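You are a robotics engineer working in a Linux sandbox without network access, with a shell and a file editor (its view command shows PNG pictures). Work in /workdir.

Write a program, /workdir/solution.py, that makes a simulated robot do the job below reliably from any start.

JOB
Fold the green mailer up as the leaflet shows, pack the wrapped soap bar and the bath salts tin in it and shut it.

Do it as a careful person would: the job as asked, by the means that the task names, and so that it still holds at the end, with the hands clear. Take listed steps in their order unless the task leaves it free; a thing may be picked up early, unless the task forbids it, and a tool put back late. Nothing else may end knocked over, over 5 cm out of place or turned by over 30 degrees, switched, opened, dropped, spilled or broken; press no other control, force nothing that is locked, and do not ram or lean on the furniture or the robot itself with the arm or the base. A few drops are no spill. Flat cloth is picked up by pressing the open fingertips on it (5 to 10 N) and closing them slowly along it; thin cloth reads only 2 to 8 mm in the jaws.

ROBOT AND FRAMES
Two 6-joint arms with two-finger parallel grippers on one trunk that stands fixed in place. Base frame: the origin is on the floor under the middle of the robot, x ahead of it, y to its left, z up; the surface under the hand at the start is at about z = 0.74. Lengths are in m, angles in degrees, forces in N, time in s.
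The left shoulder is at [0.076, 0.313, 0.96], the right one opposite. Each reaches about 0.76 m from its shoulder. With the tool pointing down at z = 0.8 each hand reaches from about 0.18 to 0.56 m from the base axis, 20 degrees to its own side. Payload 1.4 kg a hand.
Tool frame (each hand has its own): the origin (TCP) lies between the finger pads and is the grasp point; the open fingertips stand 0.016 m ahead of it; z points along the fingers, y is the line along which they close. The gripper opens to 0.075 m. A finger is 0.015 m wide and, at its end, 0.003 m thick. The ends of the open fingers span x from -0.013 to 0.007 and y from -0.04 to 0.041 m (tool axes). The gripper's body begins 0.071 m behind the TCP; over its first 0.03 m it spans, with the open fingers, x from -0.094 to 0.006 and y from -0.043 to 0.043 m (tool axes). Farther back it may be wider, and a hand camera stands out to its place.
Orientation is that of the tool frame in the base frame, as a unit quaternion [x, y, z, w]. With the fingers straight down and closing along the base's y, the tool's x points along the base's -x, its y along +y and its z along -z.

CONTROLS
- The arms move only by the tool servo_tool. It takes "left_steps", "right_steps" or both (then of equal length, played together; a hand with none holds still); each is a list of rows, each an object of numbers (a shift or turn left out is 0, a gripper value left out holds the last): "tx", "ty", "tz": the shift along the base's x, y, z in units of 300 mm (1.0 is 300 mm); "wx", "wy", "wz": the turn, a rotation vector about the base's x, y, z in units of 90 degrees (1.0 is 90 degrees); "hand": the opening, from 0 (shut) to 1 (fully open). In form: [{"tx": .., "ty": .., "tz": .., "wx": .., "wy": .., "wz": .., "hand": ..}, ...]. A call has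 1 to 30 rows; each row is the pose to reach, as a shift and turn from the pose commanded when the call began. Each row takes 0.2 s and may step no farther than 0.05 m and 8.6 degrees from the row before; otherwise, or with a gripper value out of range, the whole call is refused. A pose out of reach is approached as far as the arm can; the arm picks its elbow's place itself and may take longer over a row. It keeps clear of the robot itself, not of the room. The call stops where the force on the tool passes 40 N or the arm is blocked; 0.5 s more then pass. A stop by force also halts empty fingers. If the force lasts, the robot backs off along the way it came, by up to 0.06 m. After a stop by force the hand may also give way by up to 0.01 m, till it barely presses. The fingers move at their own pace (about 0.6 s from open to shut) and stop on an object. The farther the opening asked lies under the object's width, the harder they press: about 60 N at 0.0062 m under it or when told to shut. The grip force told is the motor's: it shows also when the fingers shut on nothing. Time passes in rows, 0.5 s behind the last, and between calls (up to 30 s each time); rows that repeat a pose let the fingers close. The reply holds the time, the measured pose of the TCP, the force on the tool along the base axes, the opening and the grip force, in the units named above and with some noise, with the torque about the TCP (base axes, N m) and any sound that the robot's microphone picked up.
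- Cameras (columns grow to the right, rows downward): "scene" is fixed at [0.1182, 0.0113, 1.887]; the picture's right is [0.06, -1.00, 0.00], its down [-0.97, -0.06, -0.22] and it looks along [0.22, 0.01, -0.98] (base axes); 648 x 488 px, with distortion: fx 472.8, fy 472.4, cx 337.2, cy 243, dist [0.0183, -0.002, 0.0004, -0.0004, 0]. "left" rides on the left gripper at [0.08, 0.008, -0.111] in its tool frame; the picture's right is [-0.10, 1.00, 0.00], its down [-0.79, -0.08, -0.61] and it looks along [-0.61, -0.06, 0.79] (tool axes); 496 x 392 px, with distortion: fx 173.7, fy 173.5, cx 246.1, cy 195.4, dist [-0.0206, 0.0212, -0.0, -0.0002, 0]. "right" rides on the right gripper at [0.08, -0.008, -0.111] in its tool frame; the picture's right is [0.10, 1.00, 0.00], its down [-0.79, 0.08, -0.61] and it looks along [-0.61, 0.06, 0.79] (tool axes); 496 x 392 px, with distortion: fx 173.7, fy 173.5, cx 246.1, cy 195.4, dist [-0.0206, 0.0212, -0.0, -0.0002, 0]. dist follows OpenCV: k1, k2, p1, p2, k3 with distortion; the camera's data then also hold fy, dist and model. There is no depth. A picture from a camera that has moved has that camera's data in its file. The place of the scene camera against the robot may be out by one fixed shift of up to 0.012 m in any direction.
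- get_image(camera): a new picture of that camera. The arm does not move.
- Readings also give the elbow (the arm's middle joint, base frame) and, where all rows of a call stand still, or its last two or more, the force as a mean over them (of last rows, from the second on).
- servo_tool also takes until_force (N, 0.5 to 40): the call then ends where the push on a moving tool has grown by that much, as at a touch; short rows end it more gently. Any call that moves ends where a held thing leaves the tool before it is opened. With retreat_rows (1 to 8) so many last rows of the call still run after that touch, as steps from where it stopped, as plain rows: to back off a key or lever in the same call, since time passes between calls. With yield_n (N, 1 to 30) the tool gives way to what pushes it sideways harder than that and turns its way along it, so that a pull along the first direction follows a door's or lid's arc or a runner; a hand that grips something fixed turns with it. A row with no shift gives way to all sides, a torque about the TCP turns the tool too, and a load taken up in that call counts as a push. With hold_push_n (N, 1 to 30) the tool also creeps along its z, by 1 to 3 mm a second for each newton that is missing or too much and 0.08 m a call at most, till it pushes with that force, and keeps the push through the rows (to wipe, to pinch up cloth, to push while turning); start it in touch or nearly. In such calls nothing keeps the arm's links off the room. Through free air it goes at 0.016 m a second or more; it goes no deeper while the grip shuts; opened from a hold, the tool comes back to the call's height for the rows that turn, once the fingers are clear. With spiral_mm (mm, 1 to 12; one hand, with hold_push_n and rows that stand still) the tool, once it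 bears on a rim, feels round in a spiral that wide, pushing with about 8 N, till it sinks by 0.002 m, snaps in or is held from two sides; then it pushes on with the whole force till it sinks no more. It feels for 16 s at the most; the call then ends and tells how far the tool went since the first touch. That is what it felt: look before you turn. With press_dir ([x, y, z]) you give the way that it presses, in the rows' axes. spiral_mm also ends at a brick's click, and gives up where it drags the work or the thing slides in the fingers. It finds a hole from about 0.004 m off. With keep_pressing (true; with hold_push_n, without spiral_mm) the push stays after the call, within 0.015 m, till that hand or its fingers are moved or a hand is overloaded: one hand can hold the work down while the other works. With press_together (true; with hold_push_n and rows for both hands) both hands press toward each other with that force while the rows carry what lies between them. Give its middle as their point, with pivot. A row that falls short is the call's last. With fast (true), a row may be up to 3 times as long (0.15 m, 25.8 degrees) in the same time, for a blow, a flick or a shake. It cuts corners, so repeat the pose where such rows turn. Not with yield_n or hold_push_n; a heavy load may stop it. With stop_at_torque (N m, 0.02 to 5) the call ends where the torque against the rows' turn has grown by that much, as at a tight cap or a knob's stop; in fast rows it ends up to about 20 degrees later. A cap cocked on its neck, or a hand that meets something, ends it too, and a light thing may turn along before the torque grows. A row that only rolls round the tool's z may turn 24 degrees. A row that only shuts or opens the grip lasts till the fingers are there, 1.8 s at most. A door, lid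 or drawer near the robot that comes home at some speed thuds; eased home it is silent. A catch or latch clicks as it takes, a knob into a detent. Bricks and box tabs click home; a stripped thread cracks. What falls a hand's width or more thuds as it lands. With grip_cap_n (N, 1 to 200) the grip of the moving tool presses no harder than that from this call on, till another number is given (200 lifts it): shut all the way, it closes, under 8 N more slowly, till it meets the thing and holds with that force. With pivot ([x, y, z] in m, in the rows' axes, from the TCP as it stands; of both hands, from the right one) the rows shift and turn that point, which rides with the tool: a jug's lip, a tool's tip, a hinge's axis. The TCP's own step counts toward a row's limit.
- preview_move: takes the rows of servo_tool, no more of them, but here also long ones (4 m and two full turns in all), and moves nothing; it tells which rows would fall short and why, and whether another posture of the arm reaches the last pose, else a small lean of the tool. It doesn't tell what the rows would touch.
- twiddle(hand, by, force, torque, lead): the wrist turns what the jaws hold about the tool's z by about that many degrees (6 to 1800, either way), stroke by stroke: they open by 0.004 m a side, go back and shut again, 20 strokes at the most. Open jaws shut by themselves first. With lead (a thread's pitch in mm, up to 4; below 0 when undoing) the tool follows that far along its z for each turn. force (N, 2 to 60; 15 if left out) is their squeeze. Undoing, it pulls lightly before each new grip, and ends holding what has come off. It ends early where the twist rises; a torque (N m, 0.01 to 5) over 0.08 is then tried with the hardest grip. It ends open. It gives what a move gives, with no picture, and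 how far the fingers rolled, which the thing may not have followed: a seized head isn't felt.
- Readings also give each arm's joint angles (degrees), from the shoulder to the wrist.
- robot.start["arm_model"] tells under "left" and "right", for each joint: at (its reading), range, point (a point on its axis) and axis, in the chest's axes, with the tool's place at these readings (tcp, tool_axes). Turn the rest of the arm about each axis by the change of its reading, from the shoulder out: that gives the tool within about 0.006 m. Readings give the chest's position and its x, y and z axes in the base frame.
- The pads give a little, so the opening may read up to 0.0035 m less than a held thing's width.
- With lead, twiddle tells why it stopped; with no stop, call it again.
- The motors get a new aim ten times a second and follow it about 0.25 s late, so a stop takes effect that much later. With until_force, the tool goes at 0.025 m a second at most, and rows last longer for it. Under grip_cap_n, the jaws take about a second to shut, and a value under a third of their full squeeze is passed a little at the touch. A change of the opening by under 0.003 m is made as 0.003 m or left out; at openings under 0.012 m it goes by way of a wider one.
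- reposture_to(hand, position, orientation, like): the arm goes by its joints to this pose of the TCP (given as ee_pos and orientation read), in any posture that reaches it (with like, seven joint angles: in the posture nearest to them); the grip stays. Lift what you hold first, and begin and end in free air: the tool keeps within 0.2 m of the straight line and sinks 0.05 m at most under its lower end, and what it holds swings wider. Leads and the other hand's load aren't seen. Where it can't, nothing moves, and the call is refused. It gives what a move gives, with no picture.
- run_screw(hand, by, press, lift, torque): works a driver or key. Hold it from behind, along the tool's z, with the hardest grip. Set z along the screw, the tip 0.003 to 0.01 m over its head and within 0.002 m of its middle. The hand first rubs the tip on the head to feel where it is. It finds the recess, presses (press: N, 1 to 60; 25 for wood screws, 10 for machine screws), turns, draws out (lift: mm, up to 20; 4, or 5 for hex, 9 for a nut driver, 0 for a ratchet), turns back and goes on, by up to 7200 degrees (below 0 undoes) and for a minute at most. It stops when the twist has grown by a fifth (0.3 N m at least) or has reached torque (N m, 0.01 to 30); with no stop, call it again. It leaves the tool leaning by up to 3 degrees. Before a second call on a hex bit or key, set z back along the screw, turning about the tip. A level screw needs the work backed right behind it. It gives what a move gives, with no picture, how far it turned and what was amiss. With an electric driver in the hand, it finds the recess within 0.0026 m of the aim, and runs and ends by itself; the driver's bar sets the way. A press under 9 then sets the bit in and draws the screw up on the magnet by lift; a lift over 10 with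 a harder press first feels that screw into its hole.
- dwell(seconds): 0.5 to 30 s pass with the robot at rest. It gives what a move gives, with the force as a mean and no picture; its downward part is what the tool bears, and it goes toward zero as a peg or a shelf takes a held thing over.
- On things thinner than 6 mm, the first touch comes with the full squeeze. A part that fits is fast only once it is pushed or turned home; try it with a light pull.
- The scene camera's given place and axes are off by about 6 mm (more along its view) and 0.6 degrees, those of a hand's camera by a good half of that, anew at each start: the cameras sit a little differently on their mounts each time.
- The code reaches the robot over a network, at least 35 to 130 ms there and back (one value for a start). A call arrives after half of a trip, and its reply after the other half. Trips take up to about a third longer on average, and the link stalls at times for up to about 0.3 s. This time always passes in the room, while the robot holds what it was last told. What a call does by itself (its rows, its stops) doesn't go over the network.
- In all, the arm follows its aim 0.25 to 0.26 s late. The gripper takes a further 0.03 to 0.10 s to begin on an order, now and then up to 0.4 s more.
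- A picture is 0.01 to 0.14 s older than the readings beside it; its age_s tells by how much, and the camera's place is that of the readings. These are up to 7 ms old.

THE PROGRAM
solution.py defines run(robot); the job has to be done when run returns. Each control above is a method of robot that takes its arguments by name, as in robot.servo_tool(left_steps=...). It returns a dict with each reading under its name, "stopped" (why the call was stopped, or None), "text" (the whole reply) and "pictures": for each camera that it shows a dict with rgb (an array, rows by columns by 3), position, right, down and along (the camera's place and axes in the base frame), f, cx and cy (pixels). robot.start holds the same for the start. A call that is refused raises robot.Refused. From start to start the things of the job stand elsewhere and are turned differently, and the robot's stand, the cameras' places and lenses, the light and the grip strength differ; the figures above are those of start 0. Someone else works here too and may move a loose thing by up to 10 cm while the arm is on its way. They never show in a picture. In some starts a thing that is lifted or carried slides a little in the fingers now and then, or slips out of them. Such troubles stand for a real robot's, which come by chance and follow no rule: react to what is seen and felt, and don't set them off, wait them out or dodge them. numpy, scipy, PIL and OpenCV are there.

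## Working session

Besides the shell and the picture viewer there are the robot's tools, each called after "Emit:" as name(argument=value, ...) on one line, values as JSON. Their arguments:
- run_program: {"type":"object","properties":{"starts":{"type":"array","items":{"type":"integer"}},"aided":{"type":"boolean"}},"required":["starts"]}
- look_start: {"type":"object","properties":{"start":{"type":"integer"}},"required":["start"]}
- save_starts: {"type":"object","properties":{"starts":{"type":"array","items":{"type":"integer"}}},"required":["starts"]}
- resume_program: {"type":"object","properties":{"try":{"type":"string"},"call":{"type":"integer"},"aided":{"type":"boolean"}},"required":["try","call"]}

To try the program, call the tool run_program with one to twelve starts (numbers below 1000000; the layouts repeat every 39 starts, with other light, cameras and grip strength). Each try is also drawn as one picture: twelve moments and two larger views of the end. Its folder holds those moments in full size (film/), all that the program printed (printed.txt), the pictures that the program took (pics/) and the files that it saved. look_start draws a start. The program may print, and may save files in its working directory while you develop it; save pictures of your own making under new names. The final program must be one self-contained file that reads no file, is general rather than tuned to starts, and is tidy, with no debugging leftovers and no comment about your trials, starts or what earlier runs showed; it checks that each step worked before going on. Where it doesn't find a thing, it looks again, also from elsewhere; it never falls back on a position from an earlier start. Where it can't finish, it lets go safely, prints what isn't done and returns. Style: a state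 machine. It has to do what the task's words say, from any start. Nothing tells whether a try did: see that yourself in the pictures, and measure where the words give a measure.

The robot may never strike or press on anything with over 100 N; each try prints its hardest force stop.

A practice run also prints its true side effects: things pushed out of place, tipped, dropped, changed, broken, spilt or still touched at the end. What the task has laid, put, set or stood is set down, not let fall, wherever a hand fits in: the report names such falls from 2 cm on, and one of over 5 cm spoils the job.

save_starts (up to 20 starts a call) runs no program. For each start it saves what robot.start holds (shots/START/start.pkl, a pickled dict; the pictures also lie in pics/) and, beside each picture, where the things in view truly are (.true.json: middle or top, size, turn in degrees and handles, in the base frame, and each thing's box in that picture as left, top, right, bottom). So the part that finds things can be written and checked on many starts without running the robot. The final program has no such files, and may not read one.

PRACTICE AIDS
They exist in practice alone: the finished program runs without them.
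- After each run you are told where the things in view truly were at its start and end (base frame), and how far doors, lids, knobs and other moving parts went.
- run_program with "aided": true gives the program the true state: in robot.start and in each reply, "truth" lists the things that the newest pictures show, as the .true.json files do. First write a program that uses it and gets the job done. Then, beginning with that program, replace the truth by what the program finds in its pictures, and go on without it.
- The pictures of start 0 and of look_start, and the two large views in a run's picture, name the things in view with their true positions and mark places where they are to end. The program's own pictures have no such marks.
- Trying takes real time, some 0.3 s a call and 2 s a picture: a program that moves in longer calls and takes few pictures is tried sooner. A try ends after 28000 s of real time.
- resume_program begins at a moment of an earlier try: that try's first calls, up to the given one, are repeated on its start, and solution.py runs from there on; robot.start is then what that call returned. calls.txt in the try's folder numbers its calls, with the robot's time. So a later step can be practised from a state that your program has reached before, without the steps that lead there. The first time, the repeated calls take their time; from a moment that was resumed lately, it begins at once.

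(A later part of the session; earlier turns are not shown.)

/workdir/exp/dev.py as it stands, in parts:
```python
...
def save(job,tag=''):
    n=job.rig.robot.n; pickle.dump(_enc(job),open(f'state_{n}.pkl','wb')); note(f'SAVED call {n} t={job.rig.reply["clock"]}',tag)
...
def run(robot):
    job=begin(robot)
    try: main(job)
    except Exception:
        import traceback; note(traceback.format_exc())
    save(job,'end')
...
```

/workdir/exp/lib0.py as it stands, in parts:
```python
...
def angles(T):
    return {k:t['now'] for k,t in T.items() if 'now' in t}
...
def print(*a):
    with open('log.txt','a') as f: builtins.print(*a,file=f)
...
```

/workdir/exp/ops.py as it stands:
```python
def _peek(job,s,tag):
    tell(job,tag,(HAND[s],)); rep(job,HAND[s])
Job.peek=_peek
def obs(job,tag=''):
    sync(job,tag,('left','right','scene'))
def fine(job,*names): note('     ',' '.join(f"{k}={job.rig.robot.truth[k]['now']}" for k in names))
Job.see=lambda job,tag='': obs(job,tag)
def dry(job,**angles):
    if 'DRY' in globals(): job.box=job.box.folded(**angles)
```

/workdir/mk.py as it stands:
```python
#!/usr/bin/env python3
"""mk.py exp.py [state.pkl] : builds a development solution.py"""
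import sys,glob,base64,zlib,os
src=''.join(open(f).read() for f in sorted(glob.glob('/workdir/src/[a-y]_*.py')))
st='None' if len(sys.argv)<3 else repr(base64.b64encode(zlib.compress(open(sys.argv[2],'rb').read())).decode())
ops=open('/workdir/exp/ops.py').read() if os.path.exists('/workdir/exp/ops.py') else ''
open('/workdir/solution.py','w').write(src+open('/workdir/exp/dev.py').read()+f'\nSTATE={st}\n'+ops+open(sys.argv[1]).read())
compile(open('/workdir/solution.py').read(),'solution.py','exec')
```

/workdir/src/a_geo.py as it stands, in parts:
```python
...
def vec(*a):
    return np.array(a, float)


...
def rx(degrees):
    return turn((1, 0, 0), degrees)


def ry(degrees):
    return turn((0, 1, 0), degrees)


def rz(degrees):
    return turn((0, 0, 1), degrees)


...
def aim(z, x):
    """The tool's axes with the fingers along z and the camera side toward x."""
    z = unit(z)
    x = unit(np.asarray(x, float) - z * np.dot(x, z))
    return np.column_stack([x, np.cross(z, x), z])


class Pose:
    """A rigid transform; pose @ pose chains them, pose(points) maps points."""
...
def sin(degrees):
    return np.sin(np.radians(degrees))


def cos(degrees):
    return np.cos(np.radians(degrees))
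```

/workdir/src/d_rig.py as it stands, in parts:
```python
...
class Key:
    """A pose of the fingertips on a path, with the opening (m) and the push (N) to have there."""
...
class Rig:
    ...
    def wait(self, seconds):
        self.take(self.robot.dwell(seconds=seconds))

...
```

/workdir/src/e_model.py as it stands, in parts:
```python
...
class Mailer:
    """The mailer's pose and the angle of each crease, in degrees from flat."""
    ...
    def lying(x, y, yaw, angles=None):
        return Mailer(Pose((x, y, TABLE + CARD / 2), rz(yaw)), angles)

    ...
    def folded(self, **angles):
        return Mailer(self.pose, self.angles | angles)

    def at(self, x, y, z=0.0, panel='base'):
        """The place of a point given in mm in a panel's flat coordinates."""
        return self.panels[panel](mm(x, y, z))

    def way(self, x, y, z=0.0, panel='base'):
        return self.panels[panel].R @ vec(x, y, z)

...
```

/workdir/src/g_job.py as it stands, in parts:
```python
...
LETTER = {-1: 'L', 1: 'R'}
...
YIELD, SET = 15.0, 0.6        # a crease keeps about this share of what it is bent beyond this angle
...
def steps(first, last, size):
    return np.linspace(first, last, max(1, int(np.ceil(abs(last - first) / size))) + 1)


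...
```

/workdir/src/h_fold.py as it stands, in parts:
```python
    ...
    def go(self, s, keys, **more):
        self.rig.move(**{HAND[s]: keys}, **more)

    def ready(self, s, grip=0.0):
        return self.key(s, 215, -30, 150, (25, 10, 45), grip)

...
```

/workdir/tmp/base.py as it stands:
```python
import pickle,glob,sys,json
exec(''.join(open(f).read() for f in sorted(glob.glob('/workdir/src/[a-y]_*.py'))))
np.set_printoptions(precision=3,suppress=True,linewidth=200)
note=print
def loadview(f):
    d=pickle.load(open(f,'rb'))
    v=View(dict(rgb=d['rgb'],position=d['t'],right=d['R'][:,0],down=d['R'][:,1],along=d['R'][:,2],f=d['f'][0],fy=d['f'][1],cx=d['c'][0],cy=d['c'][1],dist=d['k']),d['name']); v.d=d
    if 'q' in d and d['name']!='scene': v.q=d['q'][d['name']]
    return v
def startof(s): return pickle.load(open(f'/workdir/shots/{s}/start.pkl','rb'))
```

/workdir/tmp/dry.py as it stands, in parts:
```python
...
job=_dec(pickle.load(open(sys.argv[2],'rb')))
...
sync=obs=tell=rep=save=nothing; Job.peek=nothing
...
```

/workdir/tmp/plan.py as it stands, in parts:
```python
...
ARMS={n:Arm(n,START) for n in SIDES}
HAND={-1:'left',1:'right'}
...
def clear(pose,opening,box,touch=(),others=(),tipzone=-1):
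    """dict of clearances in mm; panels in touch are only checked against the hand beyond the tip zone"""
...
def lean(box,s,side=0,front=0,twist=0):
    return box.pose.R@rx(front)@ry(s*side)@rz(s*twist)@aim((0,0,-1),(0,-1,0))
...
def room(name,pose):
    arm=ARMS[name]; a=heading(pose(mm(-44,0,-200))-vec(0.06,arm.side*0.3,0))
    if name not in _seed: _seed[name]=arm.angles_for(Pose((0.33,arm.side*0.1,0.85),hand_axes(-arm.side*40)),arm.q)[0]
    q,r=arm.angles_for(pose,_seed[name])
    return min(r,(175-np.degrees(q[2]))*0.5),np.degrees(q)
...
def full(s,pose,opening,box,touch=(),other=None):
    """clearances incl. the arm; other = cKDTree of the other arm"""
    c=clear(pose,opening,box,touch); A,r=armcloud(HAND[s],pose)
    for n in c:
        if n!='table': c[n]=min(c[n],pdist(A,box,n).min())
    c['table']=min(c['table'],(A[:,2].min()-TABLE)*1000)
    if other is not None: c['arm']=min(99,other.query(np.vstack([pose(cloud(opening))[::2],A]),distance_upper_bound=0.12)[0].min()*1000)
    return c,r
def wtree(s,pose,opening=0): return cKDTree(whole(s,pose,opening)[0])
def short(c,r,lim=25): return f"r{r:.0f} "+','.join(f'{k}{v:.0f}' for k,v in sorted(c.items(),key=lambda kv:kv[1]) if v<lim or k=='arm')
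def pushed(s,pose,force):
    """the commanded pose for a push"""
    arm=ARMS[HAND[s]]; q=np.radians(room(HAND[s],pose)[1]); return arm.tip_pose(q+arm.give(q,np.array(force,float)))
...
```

Emit:
resume_program(try="078_start8", call=219, aided=true)

```text
start 8: the program ran to its end; ended at 435 s after 48 calls; force stops 0; side effects: pillow box is still touched; picture: runs/079_start8/film.png
truly, at the start (base frame, m): green mailer middle [0.437, -0.01, 0.741], turned -93.0 degrees; wrapped soap bar middle [0.572, 0.149, 0.749], turned -123.0 degrees; green mailer inside top [0.441, -0.011, 0.742], turned -93.0 degrees; bath salts tin middle [0.582, -0.338, 0.749], turned 94.0 degrees; green mailer left inner wall middle [0.447, 0.178, 0.741], turned to 0.0 degrees (shut 90.0, open 0.0); green mailer left wall top middle [0.445, 0.145, 0.741], turned to 0.0 degrees (shut 90.0, open 0.0); green mailer right inner wall middle [0.428, -0.198, 0.741], turned to 0.0 degrees (shut 90.0, open 0.0); green mailer left front ear middle [0.358, 0.107, 0.741], turned to -0.0 degrees (shut 90.0, open 0.0); green mailer left outer wall middle [0.443, 0.111, 0.741], turned to -0.0 degrees (shut 90.0, open 0.0); green mailer right wall top middle [0.43, -0.165, 0.741], turned to 0.0 degrees (shut 90.0, open 0.0)
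truly, at the end (base frame, m): green mailer middle [0.368, 0.011, 0.741], turned -88.0 degrees; wrapped soap bar middle [0.56, 0.158, 0.749], turned -155.0 degrees; green mailer inside top [0.372, 0.012, 0.742], turned -88.0 degrees; bath salts tin middle [0.582, -0.338, 0.749], turned 94.0 degrees; green mailer left inner wall middle [0.365, 0.097, 0.773], turned to 90.4 degrees (shut 90.0, open 0.0); green mailer left outer wall middle [0.365, 0.102, 0.772], turned to 89.6 degrees (shut 90.0, open 0.0); green mailer front wall middle [0.312, 0.01, 0.772], turned to 90.8 degrees (shut 90.0, open 0.0); green mailer left wall top middle [0.365, 0.1, 0.803], turned to 88.9 degrees (shut 90.0, open 0.0); green mailer back wall middle [0.424, 0.013, 0.772], turned to 89.2 degrees (shut 90.0, open 0.0); green mailer right inner wall middle [0.37, -0.074, 0.773], turned to 91.3 degrees (shut 90.0, open 0.0); green mailer right outer wall middle [0.37, -0.08, 0.772], turned to 89.6 degrees (shut 90.0, open 0.0); green mailer right wall top middle [0.37, -0.077, 0.803], turned to 88.0 degrees (shut 90.0, open 0.0); green mailer lid middle [0.456, 0.014, 0.848], turned to -34.2 degrees (shut 90.0, open 0.0); green mailer left lid wing middle [0.453, 0.12, 0.849], turned to 1.0 degrees (shut 90.0, open 0.0); green mailer right lid wing middle [0.457, -0.091, 0.851], turned to 9.7 degrees (shut 90.0, open 0.0); green mailer tuck flap middle [0.503, 0.016, 0.916], turned to 0.3 degrees (shut 90.0, open 0.0)
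truly, parts that move: green mailer left inner wall turns from 90 (shut) to 0 (open) degrees: 0 at the start, 0 to 108.9 on the way, 90.4 at the end; green mailer left wall top turns from 90 (shut) to 0 (open) degrees: 0 at the start, 0 to 88.9 on the way, 88.9 at the end; green mailer right inner wall turns from 90 (shut) to 0 (open) degrees: 0 at the start, 0 to 108.4 on the way, 91.3 at the end; green mailer left front ear turns from 90 (shut) to 0 (open) degrees: -0 at the start, -0 to 89.5 on the way, 89.5 at the end; green mailer left outer wall turns from 90 (shut) to 0 (open) degrees: -0 at the start, -0 to 89.9 on the way, 89.6 at the end; green mailer right wall top turns from 90 (shut) to 0 (open) degrees: 0 at the start, 0 to 88 on the way, 88 at the end; green mailer right front ear turns from 90 (shut) to 0 (open) degrees: 68.3 at the start, 68.3 to 159.6 on the way, 89.5 at the end; green mailer left back ear turns from 90 (shut) to 0 (open) degrees: 89.5 at the start, 89.4 to 89.5 on the way, 89.5 at the end
```

```bash
cd /workdir && ./lg; ./last 3 0.9 '*' 3
```

```text
== /workdir/runs/079_start8
[220]  M [0.366, 0.011, 0.741] yaw -89.0 tilt 0 front=91 back=87 earFR=68 earBR=89 wingR=10 outerL=90 topL=89 innerL=90 earFL=90 earBL=90
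[225] pinned M [0.366, 0.01, 0.741] yaw -89.0 tilt 0 front=91 back=87 lid=-34 earFR=68 earBR=89 wingR=10 outerL=90 topL=89 innerL=90 earBL=90 wingL=1
SAVED call 225 t=376.0 
[231] pressed earFR 158 M [0.366, 0.01, 0.741] yaw -89.0 tilt 0 front=91 back=87 earFR=150 earBR=89 wingR=10 outerL=90 topL=89 innerL=90 earBL=90
   [231]  right tip [ 0.3225 -0.0564  0.7609] box [ 59.  -39.9  19.9] err [-9.6  3.4  0.3] [0.6 2.  0.3] F [-5.0, -0.8, 1.8] w 0.0
[237] ear M [0.366, 0.01, 0.741] yaw -89.0 tilt 0 front=91 back=87 lid=-34 earFR=90 earBR=89 wingR=10 outerL=90 topL=89 innerL=90 earBL=90 wingL=1
SAVED call 237 t=397.3 
[243] tipped M [0.366, 0.01, 0.741] yaw -89.0 tilt 0 front=91 back=87 lid=-34 topR=1 innerR=12 earFR=90 earBR=89 outerL=90 topL=89 innerL=90 earBL=90 wingL=1
SAVED call 243 t=406.3 
[246] outer up M [0.367, 0.011, 0.741] yaw -88.0 tilt 0 front=91 back=87 lid=-34 outerR=90 topR=8 innerR=21 earFR=90 earBR=90 wingR=10 outerL=90 topL=89 innerL=90
   [246]  right tip [ 0.3552 -0.0787  0.8206] box [81.4 -6.9 79.6] err [1.1 3.4 3.1] [ 1.2 -0.2  0.4] F [-3.5, -2.9, 1.2] w 0.0
[248] 35 M [0.367, 0.011, 0.741] yaw -88.0 tilt 0 front=91 back=87 lid=-34 outerR=90 topR=19 innerR=36 earFR=90 earBR=90 wingR=10 outerL=90 topL=89 innerL=90
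   [248]  right tip [ 0.3561 -0.0804  0.8139] box [83.1 -6.  72.9] err [0.9 9.2 5.1] [ 2.3 -0.1  0.8] F [-3.7, -2.3, 3.5] w 0.0281
[250] 65 M [0.367, 0.011, 0.741] yaw -88.0 tilt 0 front=91 back=87 outerR=84 topR=55 innerR=42 earFR=90 earBR=89 wingR=10 outerL=90 topL=89 innerL=90 earBL=90
   [250]  right tip [ 0.3556 -0.0823  0.8025] box [84.9 -6.5 61.5] err [ 0.6  3.6 -0. ] [ 0.9 -0.1  0.6] F [-2.9, -2.4, 3.2] w 0.0281
[252] 92 M [0.367, 0.011, 0.741] yaw -88.0 tilt 0 front=91 back=87 lid=-34 outerR=79 topR=70 innerR=42 earFR=90 earBR=89 wingR=10 outerL=90 topL=89 innerL=90
   [252]  right tip [ 0.3551 -0.0877  0.7988] box [90.4 -7.  57.8] err [ 0.5 -1.1  2.3] [ 0.6  0.2 -0.1] F [-4.0, -3.0, 5.8] w 0.0281
[254] 135 M [0.367, 0.011, 0.741] yaw -88.0 tilt 0 front=91 back=87 lid=-34 outerR=80 topR=65 innerR=48 earFR=91 earBR=89 wingR=10 outerL=90 topL=89 innerL=90
   [254]  right tip [ 0.3551 -0.087   0.7992] box [89.7 -7.  58.2] err [ 0.7 -6.  12.3] [-0.3  0.2 -0. ] F [-4.4, -5.3, 11.1] w 0.0278
[256] rolled M [0.367, 0.011, 0.741] yaw -88.0 tilt 0 front=91 back=87 lid=-34 outerR=89 topR=77 innerR=95 earFR=90 earBR=90 wingR=10 outerL=90 topL=89 innerL=90
   [256]  right tip [ 0.3548 -0.0841  0.7647] box [86.8 -7.3 23.7] err [ 0.7 -1.1  0.1] [-0.5  0.8  0.2] F [0.4, 0.1, 3.1] w 0.022
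[258] leaned M [0.367, 0.011, 0.741] yaw -88.0 tilt 0 front=91 back=87 lid=-34 outerR=89 topR=73 innerR=99 earFR=90 earBR=90 wingR=10 outerL=90 topL=89 innerL=90
   [258]  right tip [ 0.3901 -0.082   0.7701] box [84.6 28.  29.1] err [-2.   3.8 -0.9] [0.9 0.7 0.7] F [0.2, 0.1, 1.2] w 0.018
[260] pinched M [0.368, 0.011, 0.741] yaw -88.0 tilt 0 front=91 back=87 lid=-34 outerR=90 topR=72 innerR=108 earFR=90 earBR=90 wingR=10 outerL=90 topL=89 innerL=90
   [260]  right tip [ 0.3926 -0.0814  0.771 ] box [84.  30.5 30. ] err [0.5 4.4 2. ] [ 1.1 -0.2  0.4] F [-2.1, 0.1, 3.8] w 0.0064
[262] pressed M [0.368, 0.011, 0.741] yaw -88.0 tilt 0 front=91 back=87 lid=-34 outerR=90 topR=88 innerR=93 earFR=90 earBR=90 wingR=10 outerL=90 topL=89 innerL=90
   [262]  right tip [ 0.3893 -0.0819  0.7586] box [84.4 27.2 17.6] err [-2.8  4.  -3.4] [0.7 0.7 0.7] F [-0.2, 0.5, 14.0] w 0.0064
   TEXT 263 heard: click, click
[267] rolled M [0.368, 0.011, 0.741] yaw -88.0 tilt 0 front=91 back=89 lid=-34 outerR=90 topR=88 innerR=91 earFR=90 earBR=90 wingR=10 outerL=90 topL=89 innerL=90 wingL=1
SAVED call 267 t=434.9 
SAVED call 267 t=434.9 end
```

View /workdir/tmp/m.png

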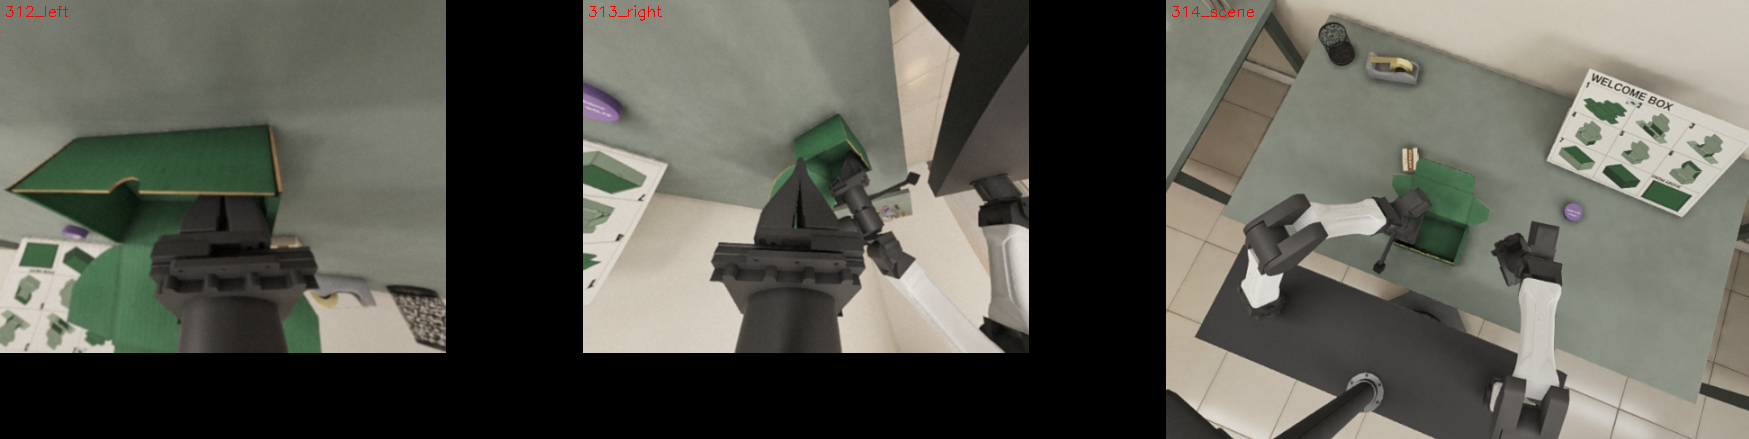

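```bash
cd /workdir && cat > tmp/p7.py <<'EOF'
exec(open('/workdir/tmp/plan.py').read())
B=Mailer.lying(0.37,0,-90,dict(front=90,back=90,lid=-34,outerR=90,topR=90,innerR=90,outerL=90,topL=90,innerL=90,earFR=90,earFL=90,earBR=90,earBL=90,wingR=5,wingL=0))
pin=Pose(B.at(-48,-18,1),lean(B,-1,8,12,0)); other=wtree(-1,pushed(-1,pin,(0,0,-16)))
def tk(L,T,g,flip,x=62,r=28):
    b=B.folded(lid=L,tuck=T)
    R=aim(b.way(-cos(g),-sin(g),0,'tuck'),b.way(0,-flip,0,'tuck'))
    return Pose(b.at(x,227.3+r,0,'tuck'),R),b
for flip in (1,-1):
  for g in (0,15,30,45,60):
    out=[]
    for T in (0,30,60,90,120):
        p,b=tk(-34,T,g,flip); c,r=full(1,p,0.002 if T else 0.04,b,other=other); c.pop('tuck'); out.append(short(c,r,12))
    print(flip,g,' | '.join(out))
EOF
python3 tmp/p7.py
```

```text
1 0 r5 arm99 | r5 arm99 | r6 arm99 | r7 arm99 | r1 wingR-1,arm99
1 15 r10 arm99 | r15 arm99 | r20 arm99 | r20 arm99 | r-4 wingR8,arm99
1 30 r-90 arm99 | r29 arm99 | r30 arm99 | r18 arm99 | r-9 arm99
1 45 r-90 arm99 | r27 arm99 | r33 arm99 | r17 arm84 | r-10 arm76
1 60 r-90 arm99 | r12 arm99 | r36 arm76 | r19 arm56 | r-7 arm47
-1 0 r-90 wingR-1,arm99 | r-90 wingR-1,lid1,arm99 | r-90 wingR-1,lid1,arm99 | r-6 wingR-1,lid0,arm99 | r5 wingR-1,lid-0,arm99
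-1 15 r2 arm99 | r3 wingR-0,lid9,arm99 | r8 wingR-1,lid9,arm99 | r17 wingR-1,lid9,arm99 | r10 wingR-0,lid4,arm99
-1 30 r-90 table-281,arm99 | r13 arm99 | r14 wingR6,arm99 | r20 wingR1,arm99 | r3 wingR-1,lid10,arm99
-1 45 r-90 arm99 | r14 arm99 | r14 arm99 | r19 arm99 | r-4 wingR2,arm99
-1 60 r-90 arm99 | r12 arm99 | r12 arm99 | r16 arm84 | r-8 arm91
```

```bash
cd /workdir && cat > src/j_lid.py <<'EOF'


    # ------------------------------------------------------------ the lid's flaps

    def on_tuck(self, lid, tuck, grip, out=0.0, **more):
        """The key at which the right hand has the tuck flap's right end between its fingers."""
        box, slant = self.box.folded(lid=lid, tuck=tuck), 15
        R = aim(box.way(-cos(slant), -sin(slant), 0, 'tuck'), box.way(0, -1, 0, 'tuck'))
        return Key(box.at(58 + out * cos(slant), 249 + out * sin(slant), 0, 'tuck'), R, grip, **more)

    def fold_tuck(self, end=112):
        """Takes the tuck flap by its end and rolls it over."""
        lid, tuck, key = self.box.angles['lid'], self.box.angles['tuck'], self.on_tuck
        self.go(1, [key(lid, tuck, 0.05, 100), key(lid, tuck, 0.05, 50), key(lid, tuck, 0.05, speed=0.06)])
        self.go(1, key(lid, tuck, 0.0, wait=6), squeeze=40)
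        self.peek(1, 'tuck gripped')
        self.go(1, [key(np.interp(a, (60, end), (lid, min(lid, 66 - end))), a, 0.0) for a in steps(tuck, end, 10)], speed=0.08)
        self.peek(1, 'tuck over')
        self.rig.wait(2)
        rest = SET * (end - YIELD)
        self.go(1, [key(np.interp(a, (rest, end), (lid, min(lid, 66 - end))), a, 0.0) for a in steps(end, rest, 10)], speed=0.08)
        self.go(1, [key(lid, rest, 0.03, wait=2), key(lid, rest, 0.03, 90)])

    def at_wing(self, s, out, front, opening, **more):
        """The key at which the foremost fingertip stands this far (mm) out from the wing's crease and before the lid."""
        box, slant = self.box, 15
        R = aim(box.way(-s * cos(slant), -sin(slant), 0, 'lid'), box.way(0, -1, 0, 'lid'))
        return Key(box.at(s * (82.6 + out), 178, front - opening / 2, 'lid'), R, opening / 1000, **more)

    def fold_wing(self, s, gap=17, hold=6):
        """Sweeps a wing round with one finger, the other passing behind the lid, and pinches it over."""
        rest = self.box.angles['wing' + LETTER[s]]

        def key(*a, **more):
            return self.at_wing(s, *a, **more)

        start = max(rest - 30, -25)
        x, y = 42 * cos(start), 42 * sin(start)
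        self.go(s, [key(x + 70, y, 48), key(x, y, 48, speed=0.08)])
        sweep = [key(42 * cos(a) + 2, 42 * sin(a) + np.interp(a, (0, 20, 45, 75, 100), (2, 12, 10, 3, 0)), 52)
                 for a in steps(start, 105, 15)]
        for k in sweep:
            self.go(s, k, speed=0.06); self.peek(s, 'sweep')
        self.go(s, [key(-28, 32, 44), key(-45, 29, 36), key(-52, 27, 30)], speed=0.05, squeeze=20)
        self.peek(s, 'under')
        self.go(s, key(-56, gap - 1, gap, wait=2), speed=0.04)
        self.peek(s, 'pinched')
        self.rig.wait(hold)
        self.go(s, [key(-50, 30, 33), key(-25, 55, 62), key(0, 60, 68), key(70, 60, 68)], speed=0.08)
EOF
cat > exp/e63.py <<'EOF'
def main(job):
    rig=job.rig; s=1; sync(job)
    job.fold_tuck(); job.go(1,job.ready(1)); obs(job,'tuck'); save(job); dry(job,tuck=58)
    job.fold_wing(1); job.go(1,job.ready(1)); obs(job,'wing'); save(job)
EOF
python3 tmp/dry.py exp/e63.py runs/079_start8/state_267.pkl && ./mk.py exp/e63.py runs/079_start8/state_267.pkl
```

```text
fold_tuck:956 r rows 16 room -90@8 !!!  
fold_tuck:957 r rows 7 room 9@0  tuck3@0
fold_tuck:959 r rows 25 room 9@0  wingR-1@24 lid-1@24 tuck-0@3
fold_tuck:963 r rows 13 room 19@12  wingR-1@0 lid-1@0 tuck4@0
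fold_tuck:964 r rows 7 room 11@6  tuck7@1
main:3 r rows 11 room 16@0  
fold_wing:981 r rows 14 room -90@8 !!!  
fold_wing:985 r rows 1 room -4@0 !!!  
fold_wing:985 r rows 1 room -3@0 !!!  wingR7@0
fold_wing:985 r rows 2 room -1@0 !!!  wingR8@1
fold_wing:985 r rows 2 room 2@0 !!!  
fold_wing:985 r rows 1 room 8@0  
fold_wing:985 r rows 1 room 11@0  
fold_wing:985 r rows 1 room 10@0  
fold_wing:985 r rows 1 room 10@0  
fold_wing:985 r rows 1 room 9@0  
fold_wing:985 r rows 1 room 9@0  wingR5@0
fold_wing:986 r rows 5 room 9@0 arm 51@4 wingR-1@3 tuck-1@4 lid2@4
fold_wing:988 r rows 3 room 10@1 arm 49@0 wingR-1@0 tuck-1@1 lid-0@0
fold_wing:991 r rows 10 room -6@9 !!! arm 52@0 tuck-1@0 wingR-1@0 lid2@0
main:4 r rows 9 room 12@0  
time 43
```

```bash
cd /workdir && cat > tmp/p8.py <<'EOF'
exec(open('/workdir/tmp/plan.py').read())
print(np.degrees(ARMS['right'].range).T, np.degrees(ARMS['left'].range).T)
B=Mailer.lying(0.37,0,-90,dict(front=90,back=90,lid=-34,tuck=58,outerR=90,topR=90,innerR=90,outerL=90,topL=90,innerL=90,earFR=90,earFL=90,earBR=90,earBL=90,wingR=5,wingL=0))
pin=Pose(B.at(-48,-18,1),lean(B,-1,8,12,0)); other=wtree(-1,pushed(-1,pin,(0,0,-16)))
def wk(b,out,front,op,g,yaw,y0):
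    R=b.panels['lid'].R@ry(yaw)@aim((-cos(g),-sin(g),0),(0,-1,0))
    f=b.at(82.6+out,y0,front,'lid'); n=R[:,1]*np.sign(R[:,1]@b.way(0,0,1,'lid'))
    return Pose(f-n*op/2000,R)
for g in (15,25,35):
 for yaw in (0,-15,15):
    out=[]
    for o,f,op,w in ((100,-16,20,0),(40,-16,20,0),(40,26,30,20),(13,44,52,75),(-25,28,36,130),(-34,14,14,160),(0,58,64,90),(60,58,64,90)):
        b=B.folded(wingR=w); p=wk(b,o,f,op,g,yaw,173); c,r=full(1,p,op/1000,b,other=other); c.pop('wingR'); c.pop('lid');c.pop('arm'); out.append(short(c,r,12))
    print(g,yaw,' | '.join(out))
print(room('right',wk(B,40,-16,48,15,0,173)),room('right',wk(B,70,60,68,15,0,173)))
EOF
python3 tmp/p8.py
```

```text
[[-148.  -88.    2.  -88.    2. -118.]
 [ 173.  118.  175.   88.  178.  118.]] [[-148.  -88.    2.  -88.    2. -118.]
 [ 173.  118.  175.   88.  178.  118.]]
15 0 r-25  | r2  | r8  | r11  | r10 tuck9 | r10 tuck-0 | r10  | r-0 
15 -15 r19  | r19  | r19  | r20  | r23 tuck12 | r24 tuck1 | r21  | r19 
15 15 r-90  | r-90  | r-90  | r-90  | r-90 tuck8 | r-90 tuck0 | r-90  | r-90 
25 0 r-24  | r-5  | r3  | r13  | r18 tuck0 | r18 tuck-1 | r18  | r-1 
25 -15 r22  | r27  | r27  | r27  | r28 tuck0 | r29 tuck-1 | r27  | r27 
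25 15 r-90  | r-90  | r-90  | r-90  | r-90 tuck-0 | r-90 tuck-0 | r-90 tuck7 | r-90 
35 0 r-90  | r-17  | r-3  | r3  | r9 tuck-1 | r10 tuck-1 | r7 tuck10 | r-4 
35 -15 r11  | r23  | r26  | r31  | r34 tuck-1 | r35 tuck-1 | r34  | r22 
35 15 r-90  | r-90  | r-90  | r-90 tuck11 | r-90 tuck-1 | r-90 tuck-1 | r-90 tuck5 | r-90 
(np.float64(-1.461629642219486), array([  1.531,  73.328,  45.206,  89.462,  13.934, -84.816])) (np.float64(-4.324668467314086), array([ -2.313,  57.943,  69.497,  92.325,  16.175, -96.796]))
```

```bash
cd /workdir && cat >> tmp/p8.py <<'EOF'
print()
for y0 in (173,166):
 for g in (0,5,10):
  for yaw in (-10,-15,-22):
    out=[]
    for o,f,op,w in ((100,-16,20,0),(40,-16,20,0),(40,26,30,20),(13,44,52,75),(-25,28,36,130),(-34,12,21,160),(0,58,64,90),(60,58,64,90)):
        b=B.folded(wingR=w); p=wk(b,o,f,op,g,yaw,y0); c,r=full(1,p,op/1000,b,other=other); c.pop('wingR'); c.pop('lid');c.pop('arm'); out.append(short(c,r,18))
    print(y0,g,yaw,' | '.join(out))
print('tuck')
def tk(L,T,g,yaw,x=58,r=22):
    b=B.folded(lid=L,tuck=T)
    R=aim(b.way(-cos(g),-sin(g),0,'tuck'),b.way(0,-1,0,'tuck'))
    return Pose(b.at(x,227.3+r,0,'tuck'),R),b
for g in (10,15,20):
  for L in (-45,-34,-20):
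    p,b=tk(L,0,g,0); print(g,L,[round(room('right',Pose(p(vec(0,0,-o)),p.R))[0]) for o in (0,0.03,0.05,0.08)],[round(room('right',tk(L,T,g,0)[0])[0]) for T in (100,110,120)])
EOF
python3 tmp/p8.py | tail -29
```

```text
173 0 -10 r3  | r7  | r7  | r11  | r16  | r17 tuck14 | r12  | r5 
173 0 -15 r7  | r13  | r13  | r16  | r21  | r23 tuck15 | r17  | r9 
173 0 -22 r14  | r20  | r20  | r22  | r23  | r24 tuck17 | r21  | r17 
173 5 -10 r8  | r9  | r9  | r11  | r15  | r17 tuck10 | r12  | r8 
173 5 -15 r10  | r14  | r14  | r16  | r21  | r22 tuck10 | r18  | r12 
173 5 -22 r16  | r21  | r21  | r24  | r25  | r26 tuck12 | r23  | r18 
173 10 -10 r12  | r12  | r12  | r13  | r16 tuck14 | r17 tuck5 | r14  | r12 
173 10 -15 r14  | r16  | r16  | r18  | r22 tuck16 | r23 tuck6 | r19  | r15 
173 10 -22 r19  | r23  | r23  | r25  | r28  | r29 tuck6 | r26  | r21 
166 0 -10 r3 table14 | r7 table14 | r7  | r11  | r16  | r17  | r12  | r5 
166 0 -15 r7  | r13  | r13  | r16  | r21  | r23  | r18  | r9 
166 0 -22 r14  | r20  | r20  | r21  | r22  | r24  | r20  | r17 
166 5 -10 r8  | r9  | r9  | r11  | r16  | r17 tuck14 | r12  | r8 
166 5 -15 r10  | r14  | r14  | r16  | r21  | r22 tuck14 | r18  | r12 
166 5 -22 r16  | r21  | r21  | r24  | r25  | r26 tuck14 | r23  | r18 
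166 10 -10 r12  | r12  | r12  | r13  | r16 tuck18 | r17 tuck8 | r14  | r12 
166 10 -15 r14  | r16  | r16  | r18  | r22  | r23 tuck8 | r19  | r15 
166 10 -22 r19  | r23  | r23  | r25  | r27  | r29 tuck6 | r26  | r21 
tuck
10 -45 [5, -90, -90, -90] [18, 19, 10]
10 -34 [6, 6, -5, -90] [19, 9, -1]
10 -20 [9, 7, 7, -3] [3, -7, -15]
15 -45 [-90, -90, -90, -90] [23, 21, 10]
15 -34 [10, 0, -23, -90] [19, 9, -3]
15 -20 [13, 12, 12, -2] [3, -9, -19]
20 -45 [-90, -90, -90, -90] [22, 20, 10]
20 -34 [6, -90, -90, -90] [18, 9, -5]
20 -20 [17, 16, 12, -3] [2, -12, -23]
```

```bash
cd /workdir && cat > src/j_lid.py <<'EOF'


    # ------------------------------------------------------------ the lid's flaps

    def on_tuck(self, lid, tuck, grip, out=0.0, askew=0.0, **more):
        """The key at which the right hand has the tuck flap's right end between its fingers."""
        box, slant = self.box.folded(lid=lid, tuck=tuck), 15
        R = box.panels['tuck'].R @ ry(-askew) @ aim((-cos(slant), -sin(slant), 0), (0, -1, 0))
        return Key(box.at(58, 249, 0, 'tuck') - R[:, 2] * out / 1000, R, grip, **more)

    def fold_tuck(self, end=112):
        """Takes the tuck flap by its end and rolls it over."""
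        lid, tuck, key = self.box.angles['lid'], self.box.angles['tuck'], self.on_tuck
        self.go(1, [key(lid + 12, tuck - 12, 0.06, 90, 22), key(lid + 4, tuck, 0.06, 45, 18),
                    key(lid + 4, tuck, 0.06, 0, 8, speed=0.06), key(lid + 5, tuck, 0.03)])
        self.go(1, key(lid + 5, tuck, 0.0, wait=5), squeeze=40)
        self.peek(1, 'tuck gripped')
        self.go(1, [key(np.interp(a, (60, end), (lid + 5, 66 - end)), a, 0.0) for a in steps(tuck, end, 10)], speed=0.08)
        self.peek(1, 'tuck over')
        self.rig.wait(2)
        rest = SET * (end - YIELD)
        self.go(1, [key(np.interp(a, (rest, end), (lid, 66 - end)), a, 0.0) for a in steps(end, rest, 10)], speed=0.08)
        self.go(1, [key(lid, rest, 0.03, wait=2), key(lid, rest, 0.03, 45), key(lid + 8, rest, 0.03, 80, 15)])

    def at_wing(self, s, out, front, opening, **more):
        """The key at which the foremost fingertip stands this far (mm) out from the wing's crease and before the lid."""
        box, slant = self.box, 5
        R = box.panels['lid'].R @ ry(-s * 15) @ aim((-s * cos(slant), -sin(slant), 0), (0, -1, 0))
        across = R[:, 1] * np.sign(R[:, 1] @ box.way(0, 0, 1, 'lid'))
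        return Key(box.at(s * (82.6 + out), 173, front, 'lid') - across * opening / 2000, R, opening / 1000, **more)

    def fold_wing(self, s, gap=21, hold=6):
        """Sweeps a wing round with one finger, the other passing behind the lid, and pinches it over."""
        rest = self.box.angles['wing' + LETTER[s]]

        def key(*a, **more):
            return self.at_wing(s, *a, **more)

        behind = 53 * sin(rest) - 20
        self.go(s, [key(110, behind + 40, 10), key(85, behind, 10), key(42, behind, 10, speed=0.08)])
        sweep = [key(42 * cos(a) + 2, 42 * sin(a) + np.interp(a, (0, 20, 45, 75, 100), (-2, 8, 10, 3, 0)),
                     np.interp(a, (20, 75), (10, 56))) for a in steps(rest, 105, 15)]
        for k in sweep:
            self.go(s, k, speed=0.06); self.peek(s, 'sweep')
        self.go(s, [key(-24, 32, 48), key(-31, 22, 34)], speed=0.05, squeeze=20)
        self.peek(s, 'under')
        self.go(s, key(-36, gap - 10, gap, wait=2), speed=0.04)
        self.peek(s, 'pinched')
        self.rig.wait(hold)
        self.go(s, [key(-30, 24, 36), key(-12, 38, 50), key(12, 40, 50), key(70, 50, 50)], speed=0.08)
EOF
python3 tmp/dry.py exp/e63.py runs/079_start8/state_267.pkl && ./mk.py exp/e63.py runs/079_start8/state_267.pkl
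```

```text
fold_tuck:956 r rows 14 room 10@13  tuck0@13
fold_tuck:958 r rows 6 room 10@5  tuck3@5
fold_tuck:960 r rows 20 room 10@0  wingR-1@19 lid-1@19 tuck3@0
fold_tuck:964 r rows 13 room 19@12  wingR-1@0 lid-1@0 tuck4@0
fold_tuck:965 r rows 8 room 15@4  tuck7@1
main:3 r rows 12 room 23@0  
fold_wing:982 r rows 13 room 10@7  wingR8@12
fold_wing:986 r rows 2 room 13@1  
fold_wing:986 r rows 2 room 13@0  
fold_wing:986 r rows 1 room 13@0  
fold_wing:986 r rows 1 room 14@0  wingR6@0
fold_wing:986 r rows 1 room 15@0  wingR4@0
fold_wing:986 r rows 1 room 16@0  
fold_wing:986 r rows 1 room 17@0  
fold_wing:986 r rows 1 room 18@0  
fold_wing:987 r rows 3 room 19@0  wingR-1@2 lid3@2
fold_wing:989 r rows 4 room 21@0  wingR-1@1 lid-1@0 tuck8@3
fold_wing:992 r rows 9 room 11@8  wingR-1@0 lid4@0
main:4 r rows 8 room 17@0  
time 39
```

Emit:
resume_program(try="079_start8", call=267, aided=true)

```text
start 8: the program ran to its end; ended at 486 s after 40 calls; force stops 0; side effects: pillow box is still touched; picture: runs/080_start8/film.png
truly, at the start (base frame, m): green mailer middle [0.437, -0.01, 0.741], turned -93.0 degrees; wrapped soap bar middle [0.572, 0.149, 0.749], turned -123.0 degrees; green mailer inside top [0.441, -0.011, 0.742], turned -93.0 degrees; bath salts tin middle [0.582, -0.338, 0.749], turned 94.0 degrees; green mailer left inner wall middle [0.447, 0.178, 0.741], turned to 0.0 degrees (shut 90.0, open 0.0); green mailer left wall top middle [0.445, 0.145, 0.741], turned to 0.0 degrees (shut 90.0, open 0.0); green mailer right inner wall middle [0.428, -0.198, 0.741], turned to 0.0 degrees (shut 90.0, open 0.0); green mailer left front ear middle [0.358, 0.107, 0.741], turned to -0.0 degrees (shut 90.0, open 0.0); green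 mailer left outer wall middle [0.443, 0.111, 0.741], turned to -0.0 degrees (shut 90.0, open 0.0); green mailer right wall top middle [0.43, -0.165, 0.741], turned to 0.0 degrees (shut 90.0, open 0.0)
truly, at the end (base frame, m): green mailer middle [0.368, 0.012, 0.741], turned -88.0 degrees; wrapped soap bar middle [0.56, 0.158, 0.749], turned -155.0 degrees; green mailer inside top [0.372, 0.012, 0.742], turned -88.0 degrees; bath salts tin middle [0.582, -0.338, 0.749], turned 94.0 degrees; green mailer left inner wall middle [0.365, 0.098, 0.773], turned to 90.5 degrees (shut 90.0, open 0.0); green mailer left outer wall middle [0.365, 0.103, 0.772], turned to 89.6 degrees (shut 90.0, open 0.0); green mailer front wall middle [0.312, 0.01, 0.772], turned to 90.6 degrees (shut 90.0, open 0.0); green mailer left wall top middle [0.365, 0.1, 0.803], turned to 88.9 degrees (shut 90.0, open 0.0); green mailer back wall middle [0.424, 0.014, 0.772], turned to 89.8 degrees (shut 90.0, open 0.0); green mailer right inner wall middle [0.371, -0.074, 0.773], turned to 91.3 degrees (shut 90.0, open 0.0); green mailer right outer wall middle [0.371, -0.079, 0.772], turned to 89.6 degrees (shut 90.0, open 0.0); green mailer right wall top middle [0.371, -0.077, 0.803], turned to 88.0 degrees (shut 90.0, open 0.0); green mailer lid middle [0.458, 0.015, 0.846], turned to -38.1 degrees (shut 90.0, open 0.0); green mailer left lid wing middle [0.455, 0.121, 0.847], turned to 1.0 degrees (shut 90.0, open 0.0); green mailer right lid wing middle [0.444, -0.066, 0.861], turned to 95.0 degrees (shut 90.0, open 0.0); green mailer tuck flap middle [0.483, 0.016, 0.916], turned to 56.7 degrees (shut 90.0, open 0.0)
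truly, parts that move: green mailer left inner wall turns from 90 (shut) to 0 (open) degrees: 0 at the start, 0 to 90.5 on the way, 90.5 at the end; green mailer left wall top turns from 90 (shut) to 0 (open) degrees: 0 at the start, 0 to 88.9 on the way, 88.9 at the end; green mailer right inner wall turns from 90 (shut) to 0 (open) degrees: 0 at the start, 0 to 108.4 on the way, 91.3 at the end; green mailer left front ear turns from 90 (shut) to 0 (open) degrees: -0 at the start, -0 to -0 on the way, -0 at the end; green mailer left outer wall turns from 90 (shut) to 0 (open) degrees: -0 at the start, -0 to 89.6 on the way, 89.6 at the end; green mailer right wall top turns from 90 (shut) to 0 (open) degrees: 0 at the start, 0 to 88 on the way, 88 at the end; green mailer right front ear turns from 90 (shut) to 0 (open) degrees: 68.3 at the start, 68.3 to 159.6 on the way, 89.5 at the end; green mailer front wall turns from 90 (shut) to 0 (open) degrees: 91 at the start, 90.6 to 91 on the way, 90.6 at the end
```

```bash
cd /workdir && cat > lg <<'EOF'
#!/bin/bash
# lg [width] [drop-regex]: logs of the last run(s)
for d in $(ls -d /workdir/runs/* | grep "$(ls -d /workdir/runs/* | tail -1 | sed 's/_start.*//')"); do echo "== $d"; cat $d/log.txt | sed -E "s/ (${2:-zzz})=[-0-9]+//g" | cut -c1-${1:-230}; done
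EOF
./lg 200 'front|outer.|top.|inner.|ear..'; ./last 3 0.9 '*' 3
```

```text
== /workdir/runs/080_start8
[268]  M [0.368, 0.011, 0.741] yaw -88.0 tilt 0 back=89 lid=-34 wingR=10 wingL=1
[271] tuck gripped M [0.368, 0.011, 0.741] yaw -88.0 tilt 0 back=90 lid=-29 tuck=-1 wingR=10
   [271]  right tip [ 0.4829 -0.0526  0.912 ] box [ 57.8 117.8 171. ] err [-4.5  0.1 -4.5] [0.  1.2 0.3] F [5.9, -0.4, 1.1] w 0.0012
[273] tuck over M [0.368, 0.011, 0.741] yaw -88.0 tilt 0 back=89 lid=-45 tuck=111 wingR=10
   [273]  right tip [ 0.4812 -0.0522  0.8873] box [ 57.4 116.1 146.3] err [-0.8  0.6  0.4] [0.2 0.9 0.3] F [1.0, -1.1, 3.7] w 0.0012
[280] tuck M [0.368, 0.011, 0.741] yaw -88.0 tilt 0 back=89 lid=-34 tuck=59 wingR=10 wingL=1
SAVED call 280 t=457.8 
[283] sweep M [0.368, 0.011, 0.741] yaw -88.0 tilt 0 back=90 lid=-33 tuck=59 wingR=15 wingL=1
   [283]  right tip [ 0.4506 -0.1221  0.8495] box [127.1  84.1 108.5] err [-0.2  0.2 -1.5] [0.  0.3 0.1] F [4.6, 0.1, -2.8] w 0.0099
[285] sweep M [0.368, 0.011, 0.741] yaw -88.0 tilt 0 back=90 lid=-30 tuck=59 wingR=23 wingL=1
   [285]  right tip [ 0.4412 -0.122   0.8558] box [126.9  74.7 114.8] err [ 1.6 -2.  -3. ] [-0.2 -0.1 -0.2] F [4.5, -2.2, -2.3] w 0.013
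[287] sweep M [0.368, 0.011, 0.741] yaw -88.0 tilt 0 back=90 lid=-28 tuck=59 wingR=31 wingL=1
   [287]  right tip [ 0.4385 -0.1198  0.8574] box [124.7  72.  116.4] err [ 2.4 -3.4 -3.8] [-0.4 -0.3 -0.6] F [5.3, -2.4, -3.6] w 0.0238
[289] sweep M [0.368, 0.011, 0.741] yaw -88.0 tilt 0 back=90 lid=-28 tuck=58 wingR=42 wingL=1
   [289]  right tip [ 0.4377 -0.1154  0.8582] box [120.3  71.3 117.2] err [ 2.6 -4.3 -3.6] [-0.3 -0.1 -0.7] F [4.0, -1.9, -3.5] w 0.0357
[291] sweep M [0.368, 0.011, 0.741] yaw -88.0 tilt 0 back=90 lid=-30 tuck=57 wingR=54 wingL=1
   [291]  right tip [ 0.4401 -0.1074  0.8594] box [112.2  73.9 118.4] err [ 2.4 -3.2 -0.5] [-0.1 -0.4 -0.4] F [0.7, -3.3, 1.8] w 0.0467
[293] sweep M [0.368, 0.011, 0.741] yaw -88.0 tilt 0 back=90 lid=-30 tuck=57 wingR=67 wingL=1
   [293]  right tip [ 0.4416 -0.0991  0.8583] box [104.   75.5 117.3] err [ 0.8 -3.3  0.7] [ 0.2 -0.2 -0.1] F [-4.4, -1.5, 1.9] w 0.0557
[295] sweep M [0.368, 0.011, 0.741] yaw -88.0 tilt 0 back=90 lid=-32 tuck=57 wingR=81 wingL=1
   [295]  right tip [ 0.4434 -0.0893  0.8596] box [ 94.2  77.5 118.6] err [ 2.2 -3.3  2.4] [ 0.3 -0.8 -0.2] F [0.7, -2.1, 2.2] w 0.0557
[297] sweep M [0.368, 0.011, 0.741] yaw -88.0 tilt 0 back=90 lid=-33 tuck=57 wingR=96 wingL=1
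   [297]  right tip [ 0.4434 -0.0788  0.857 ] box [ 83.7  77.6 116. ] err [ 0.3 -2.7  1.2] [ 0.4 -0.2 -0.2] F [-4.4, -2.2, 3.0] w 0.0557
[299] under M [0.368, 0.012, 0.741] yaw -88.0 tilt 0 back=90 lid=-40 tuck=57 wingR=135 wingL=1
   [299]  right tip [ 0.4499 -0.0538  0.8525] box [ 58.9  84.5 111.5] err [ 0.7 -2.9  1.3] [ 0.4 -0.  -0.1] F [-3.4, -1.9, 1.7] w 0.0339
[301] pinched M [0.368, 0.012, 0.741] yaw -88.0 tilt 0 back=90 lid=-37 tuck=57 wingR=160 wingL=1
   [301]  right tip [ 0.4531 -0.0483  0.8489] box [ 53.4  87.9 107.9] err [ 0.2 -4.1  0.4] [ 0.2  0.2 -0.3] F [-5.5, -3.4, 2.6] w 0.0194
[307] wing M [0.368, 0.012, 0.741] yaw -88.0 tilt 0 back=90 lid=-38 tuck=57 wingR=95 wingL=1
SAVED call 307 t=485.8 
SAVED call 307 t=485.8 end
```

View /workdir/tmp/m.png

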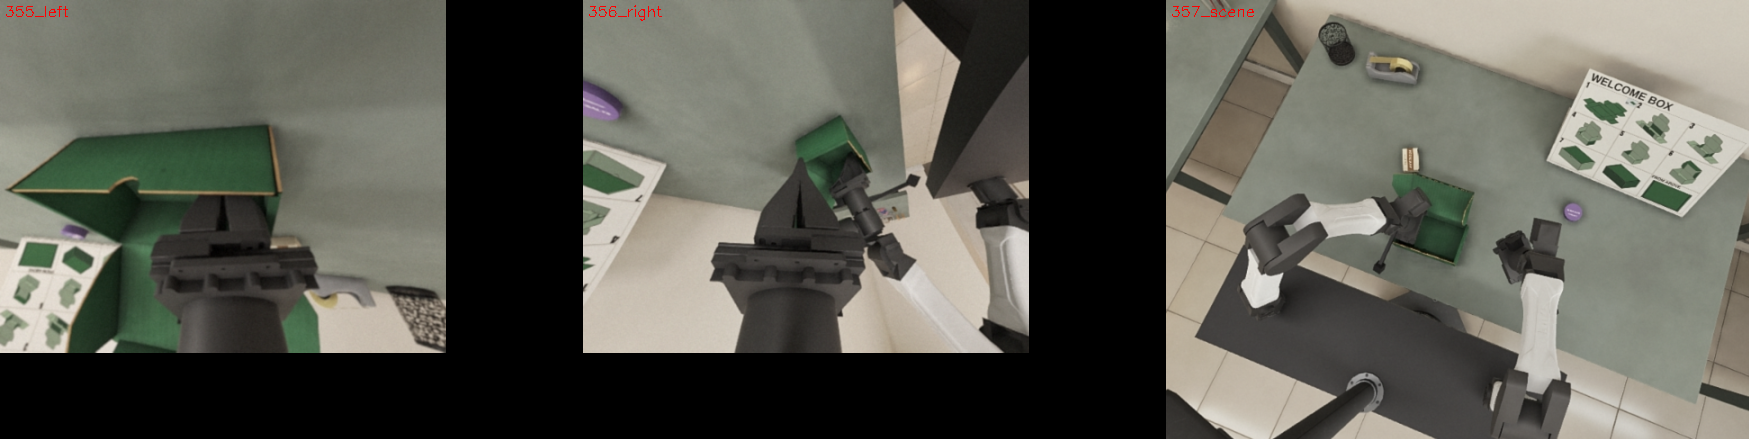

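```bash
cd /workdir && cat > tmp/p9.py <<'EOF'
exec(open('/workdir/tmp/plan.py').read())
B=Mailer.lying(0.37,0,-90,dict(front=90,back=90,lid=-36,tuck=58,outerR=90,topR=90,innerR=90,outerL=90,topL=90,innerL=90,earFR=90,earFL=90,earBR=90,earBL=90,wingR=95,wingL=95))
def mn(c): k=min(c,key=c.get); return c[k],k
print('pin right')
res=[]
for x,y in ((40,-25),(30,-20),(30,0)):
  for o in itertools.product((0,8,16,24),(0,12,20,30),(0,30,60,90)):
    c,r=full(1,Pose(B.at(x,y,1),lean(B,1,*o)),0,B); res.append((round(min(mn(c)[0],r),1),x,y,o,mn(c)[1],round(r)))
for r in sorted(res,reverse=True)[:6]: print(r)
print('pack')
for s,name,op in ((-1,'soap',0.054),(1,'tin',0.059)):
  res=[]
  for x,y in itertools.product((15,22,30,38),(-12,-6,0,6)):
    for tw in (0,20,45,70,90):
      for tilt in (0,10,20,30,40):
        R=B.pose.R@rz(s*tw)@rx(tilt)@aim((0,0,-1),(0,-1,0))
        c=clear(Pose(B.at(s*x,y,7),R),op,B); c.pop('table'); res.append((round(mn(c)[0],1),x,y,tw,tilt,mn(c)[1],R))
  res.sort(key=lambda r:-r[0])
  for X in (15,22,30,38):
    for r in [r for r in res if r[1]==X][:3]: print(name,r[:6],round(room(HAND[s],Pose(B.at(s*r[1],r[2],7),r[6]))[0]))
EOF
python3 tmp/p9.py
```

```text
pin right
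(np.float64(9.2), 30, -20, (8, 0, 90), 'front', 39)
(np.float64(6.2), 40, -25, (8, 0, 60), 'front', 39)
(np.float64(6.2), 30, -20, (16, 0, 90), 'front', 35)
(np.float64(6.0), 40, -25, (16, 0, 90), 'front', 34)
(np.float64(6.0), 40, -25, (8, 0, 90), 'front', 37)
(np.float64(6.0), 40, -25, (0, 0, 90), 'front', 42)
pack
soap (np.float64(12.3), 15, 0, 0, 20, 'wingL') 37
soap (np.float64(12.2), 15, -6, 0, 20, 'wingL') 36
soap (np.float64(12.1), 15, -12, 0, 20, 'wingL') 36
soap (np.float64(6.0), 22, -6, 20, 20, 'topL') 34
soap (np.float64(5.7), 22, 6, 0, 40, 'front') 28
soap (np.float64(5.5), 22, 6, 0, 20, 'wingL') 37
soap (np.float64(4.0), 30, 0, 90, 0, 'lid') 42
soap (np.float64(4.0), 30, 0, 90, 10, 'front') 41
soap (np.float64(4.0), 30, 6, 0, 40, 'innerL') 27
soap (np.float64(4.0), 38, 0, 90, 0, 'lid') 43
soap (np.float64(4.0), 38, 0, 90, 10, 'front') 40
soap (np.float64(2.2), 38, 0, 90, 20, 'wingL') 35
tin (np.float64(9.9), 15, 0, 0, 20, 'wingR') 37
tin (np.float64(9.7), 15, -6, 0, 20, 'wingR') 36
tin (np.float64(9.6), 15, -12, 0, 20, 'wingR') 36
tin (np.float64(4.7), 22, 6, 0, 40, 'wingR') 28
tin (np.float64(3.9), 22, -12, 0, 30, 'front') 29
tin (np.float64(3.8), 22, -6, 20, 20, 'innerR') 34
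tin (np.float64(1.7), 30, 0, 90, 0, 'back') 42
tin (np.float64(1.5), 30, 0, 90, 20, 'front') 36
tin (np.float64(1.3), 30, -12, 0, 20, 'topR') 34
tin (np.float64(1.7), 38, 0, 90, 0, 'back') 43
tin (np.float64(1.5), 38, 0, 90, 20, 'front') 35
tin (np.float64(1.3), 38, 0, 90, 10, 'lid') 40
```

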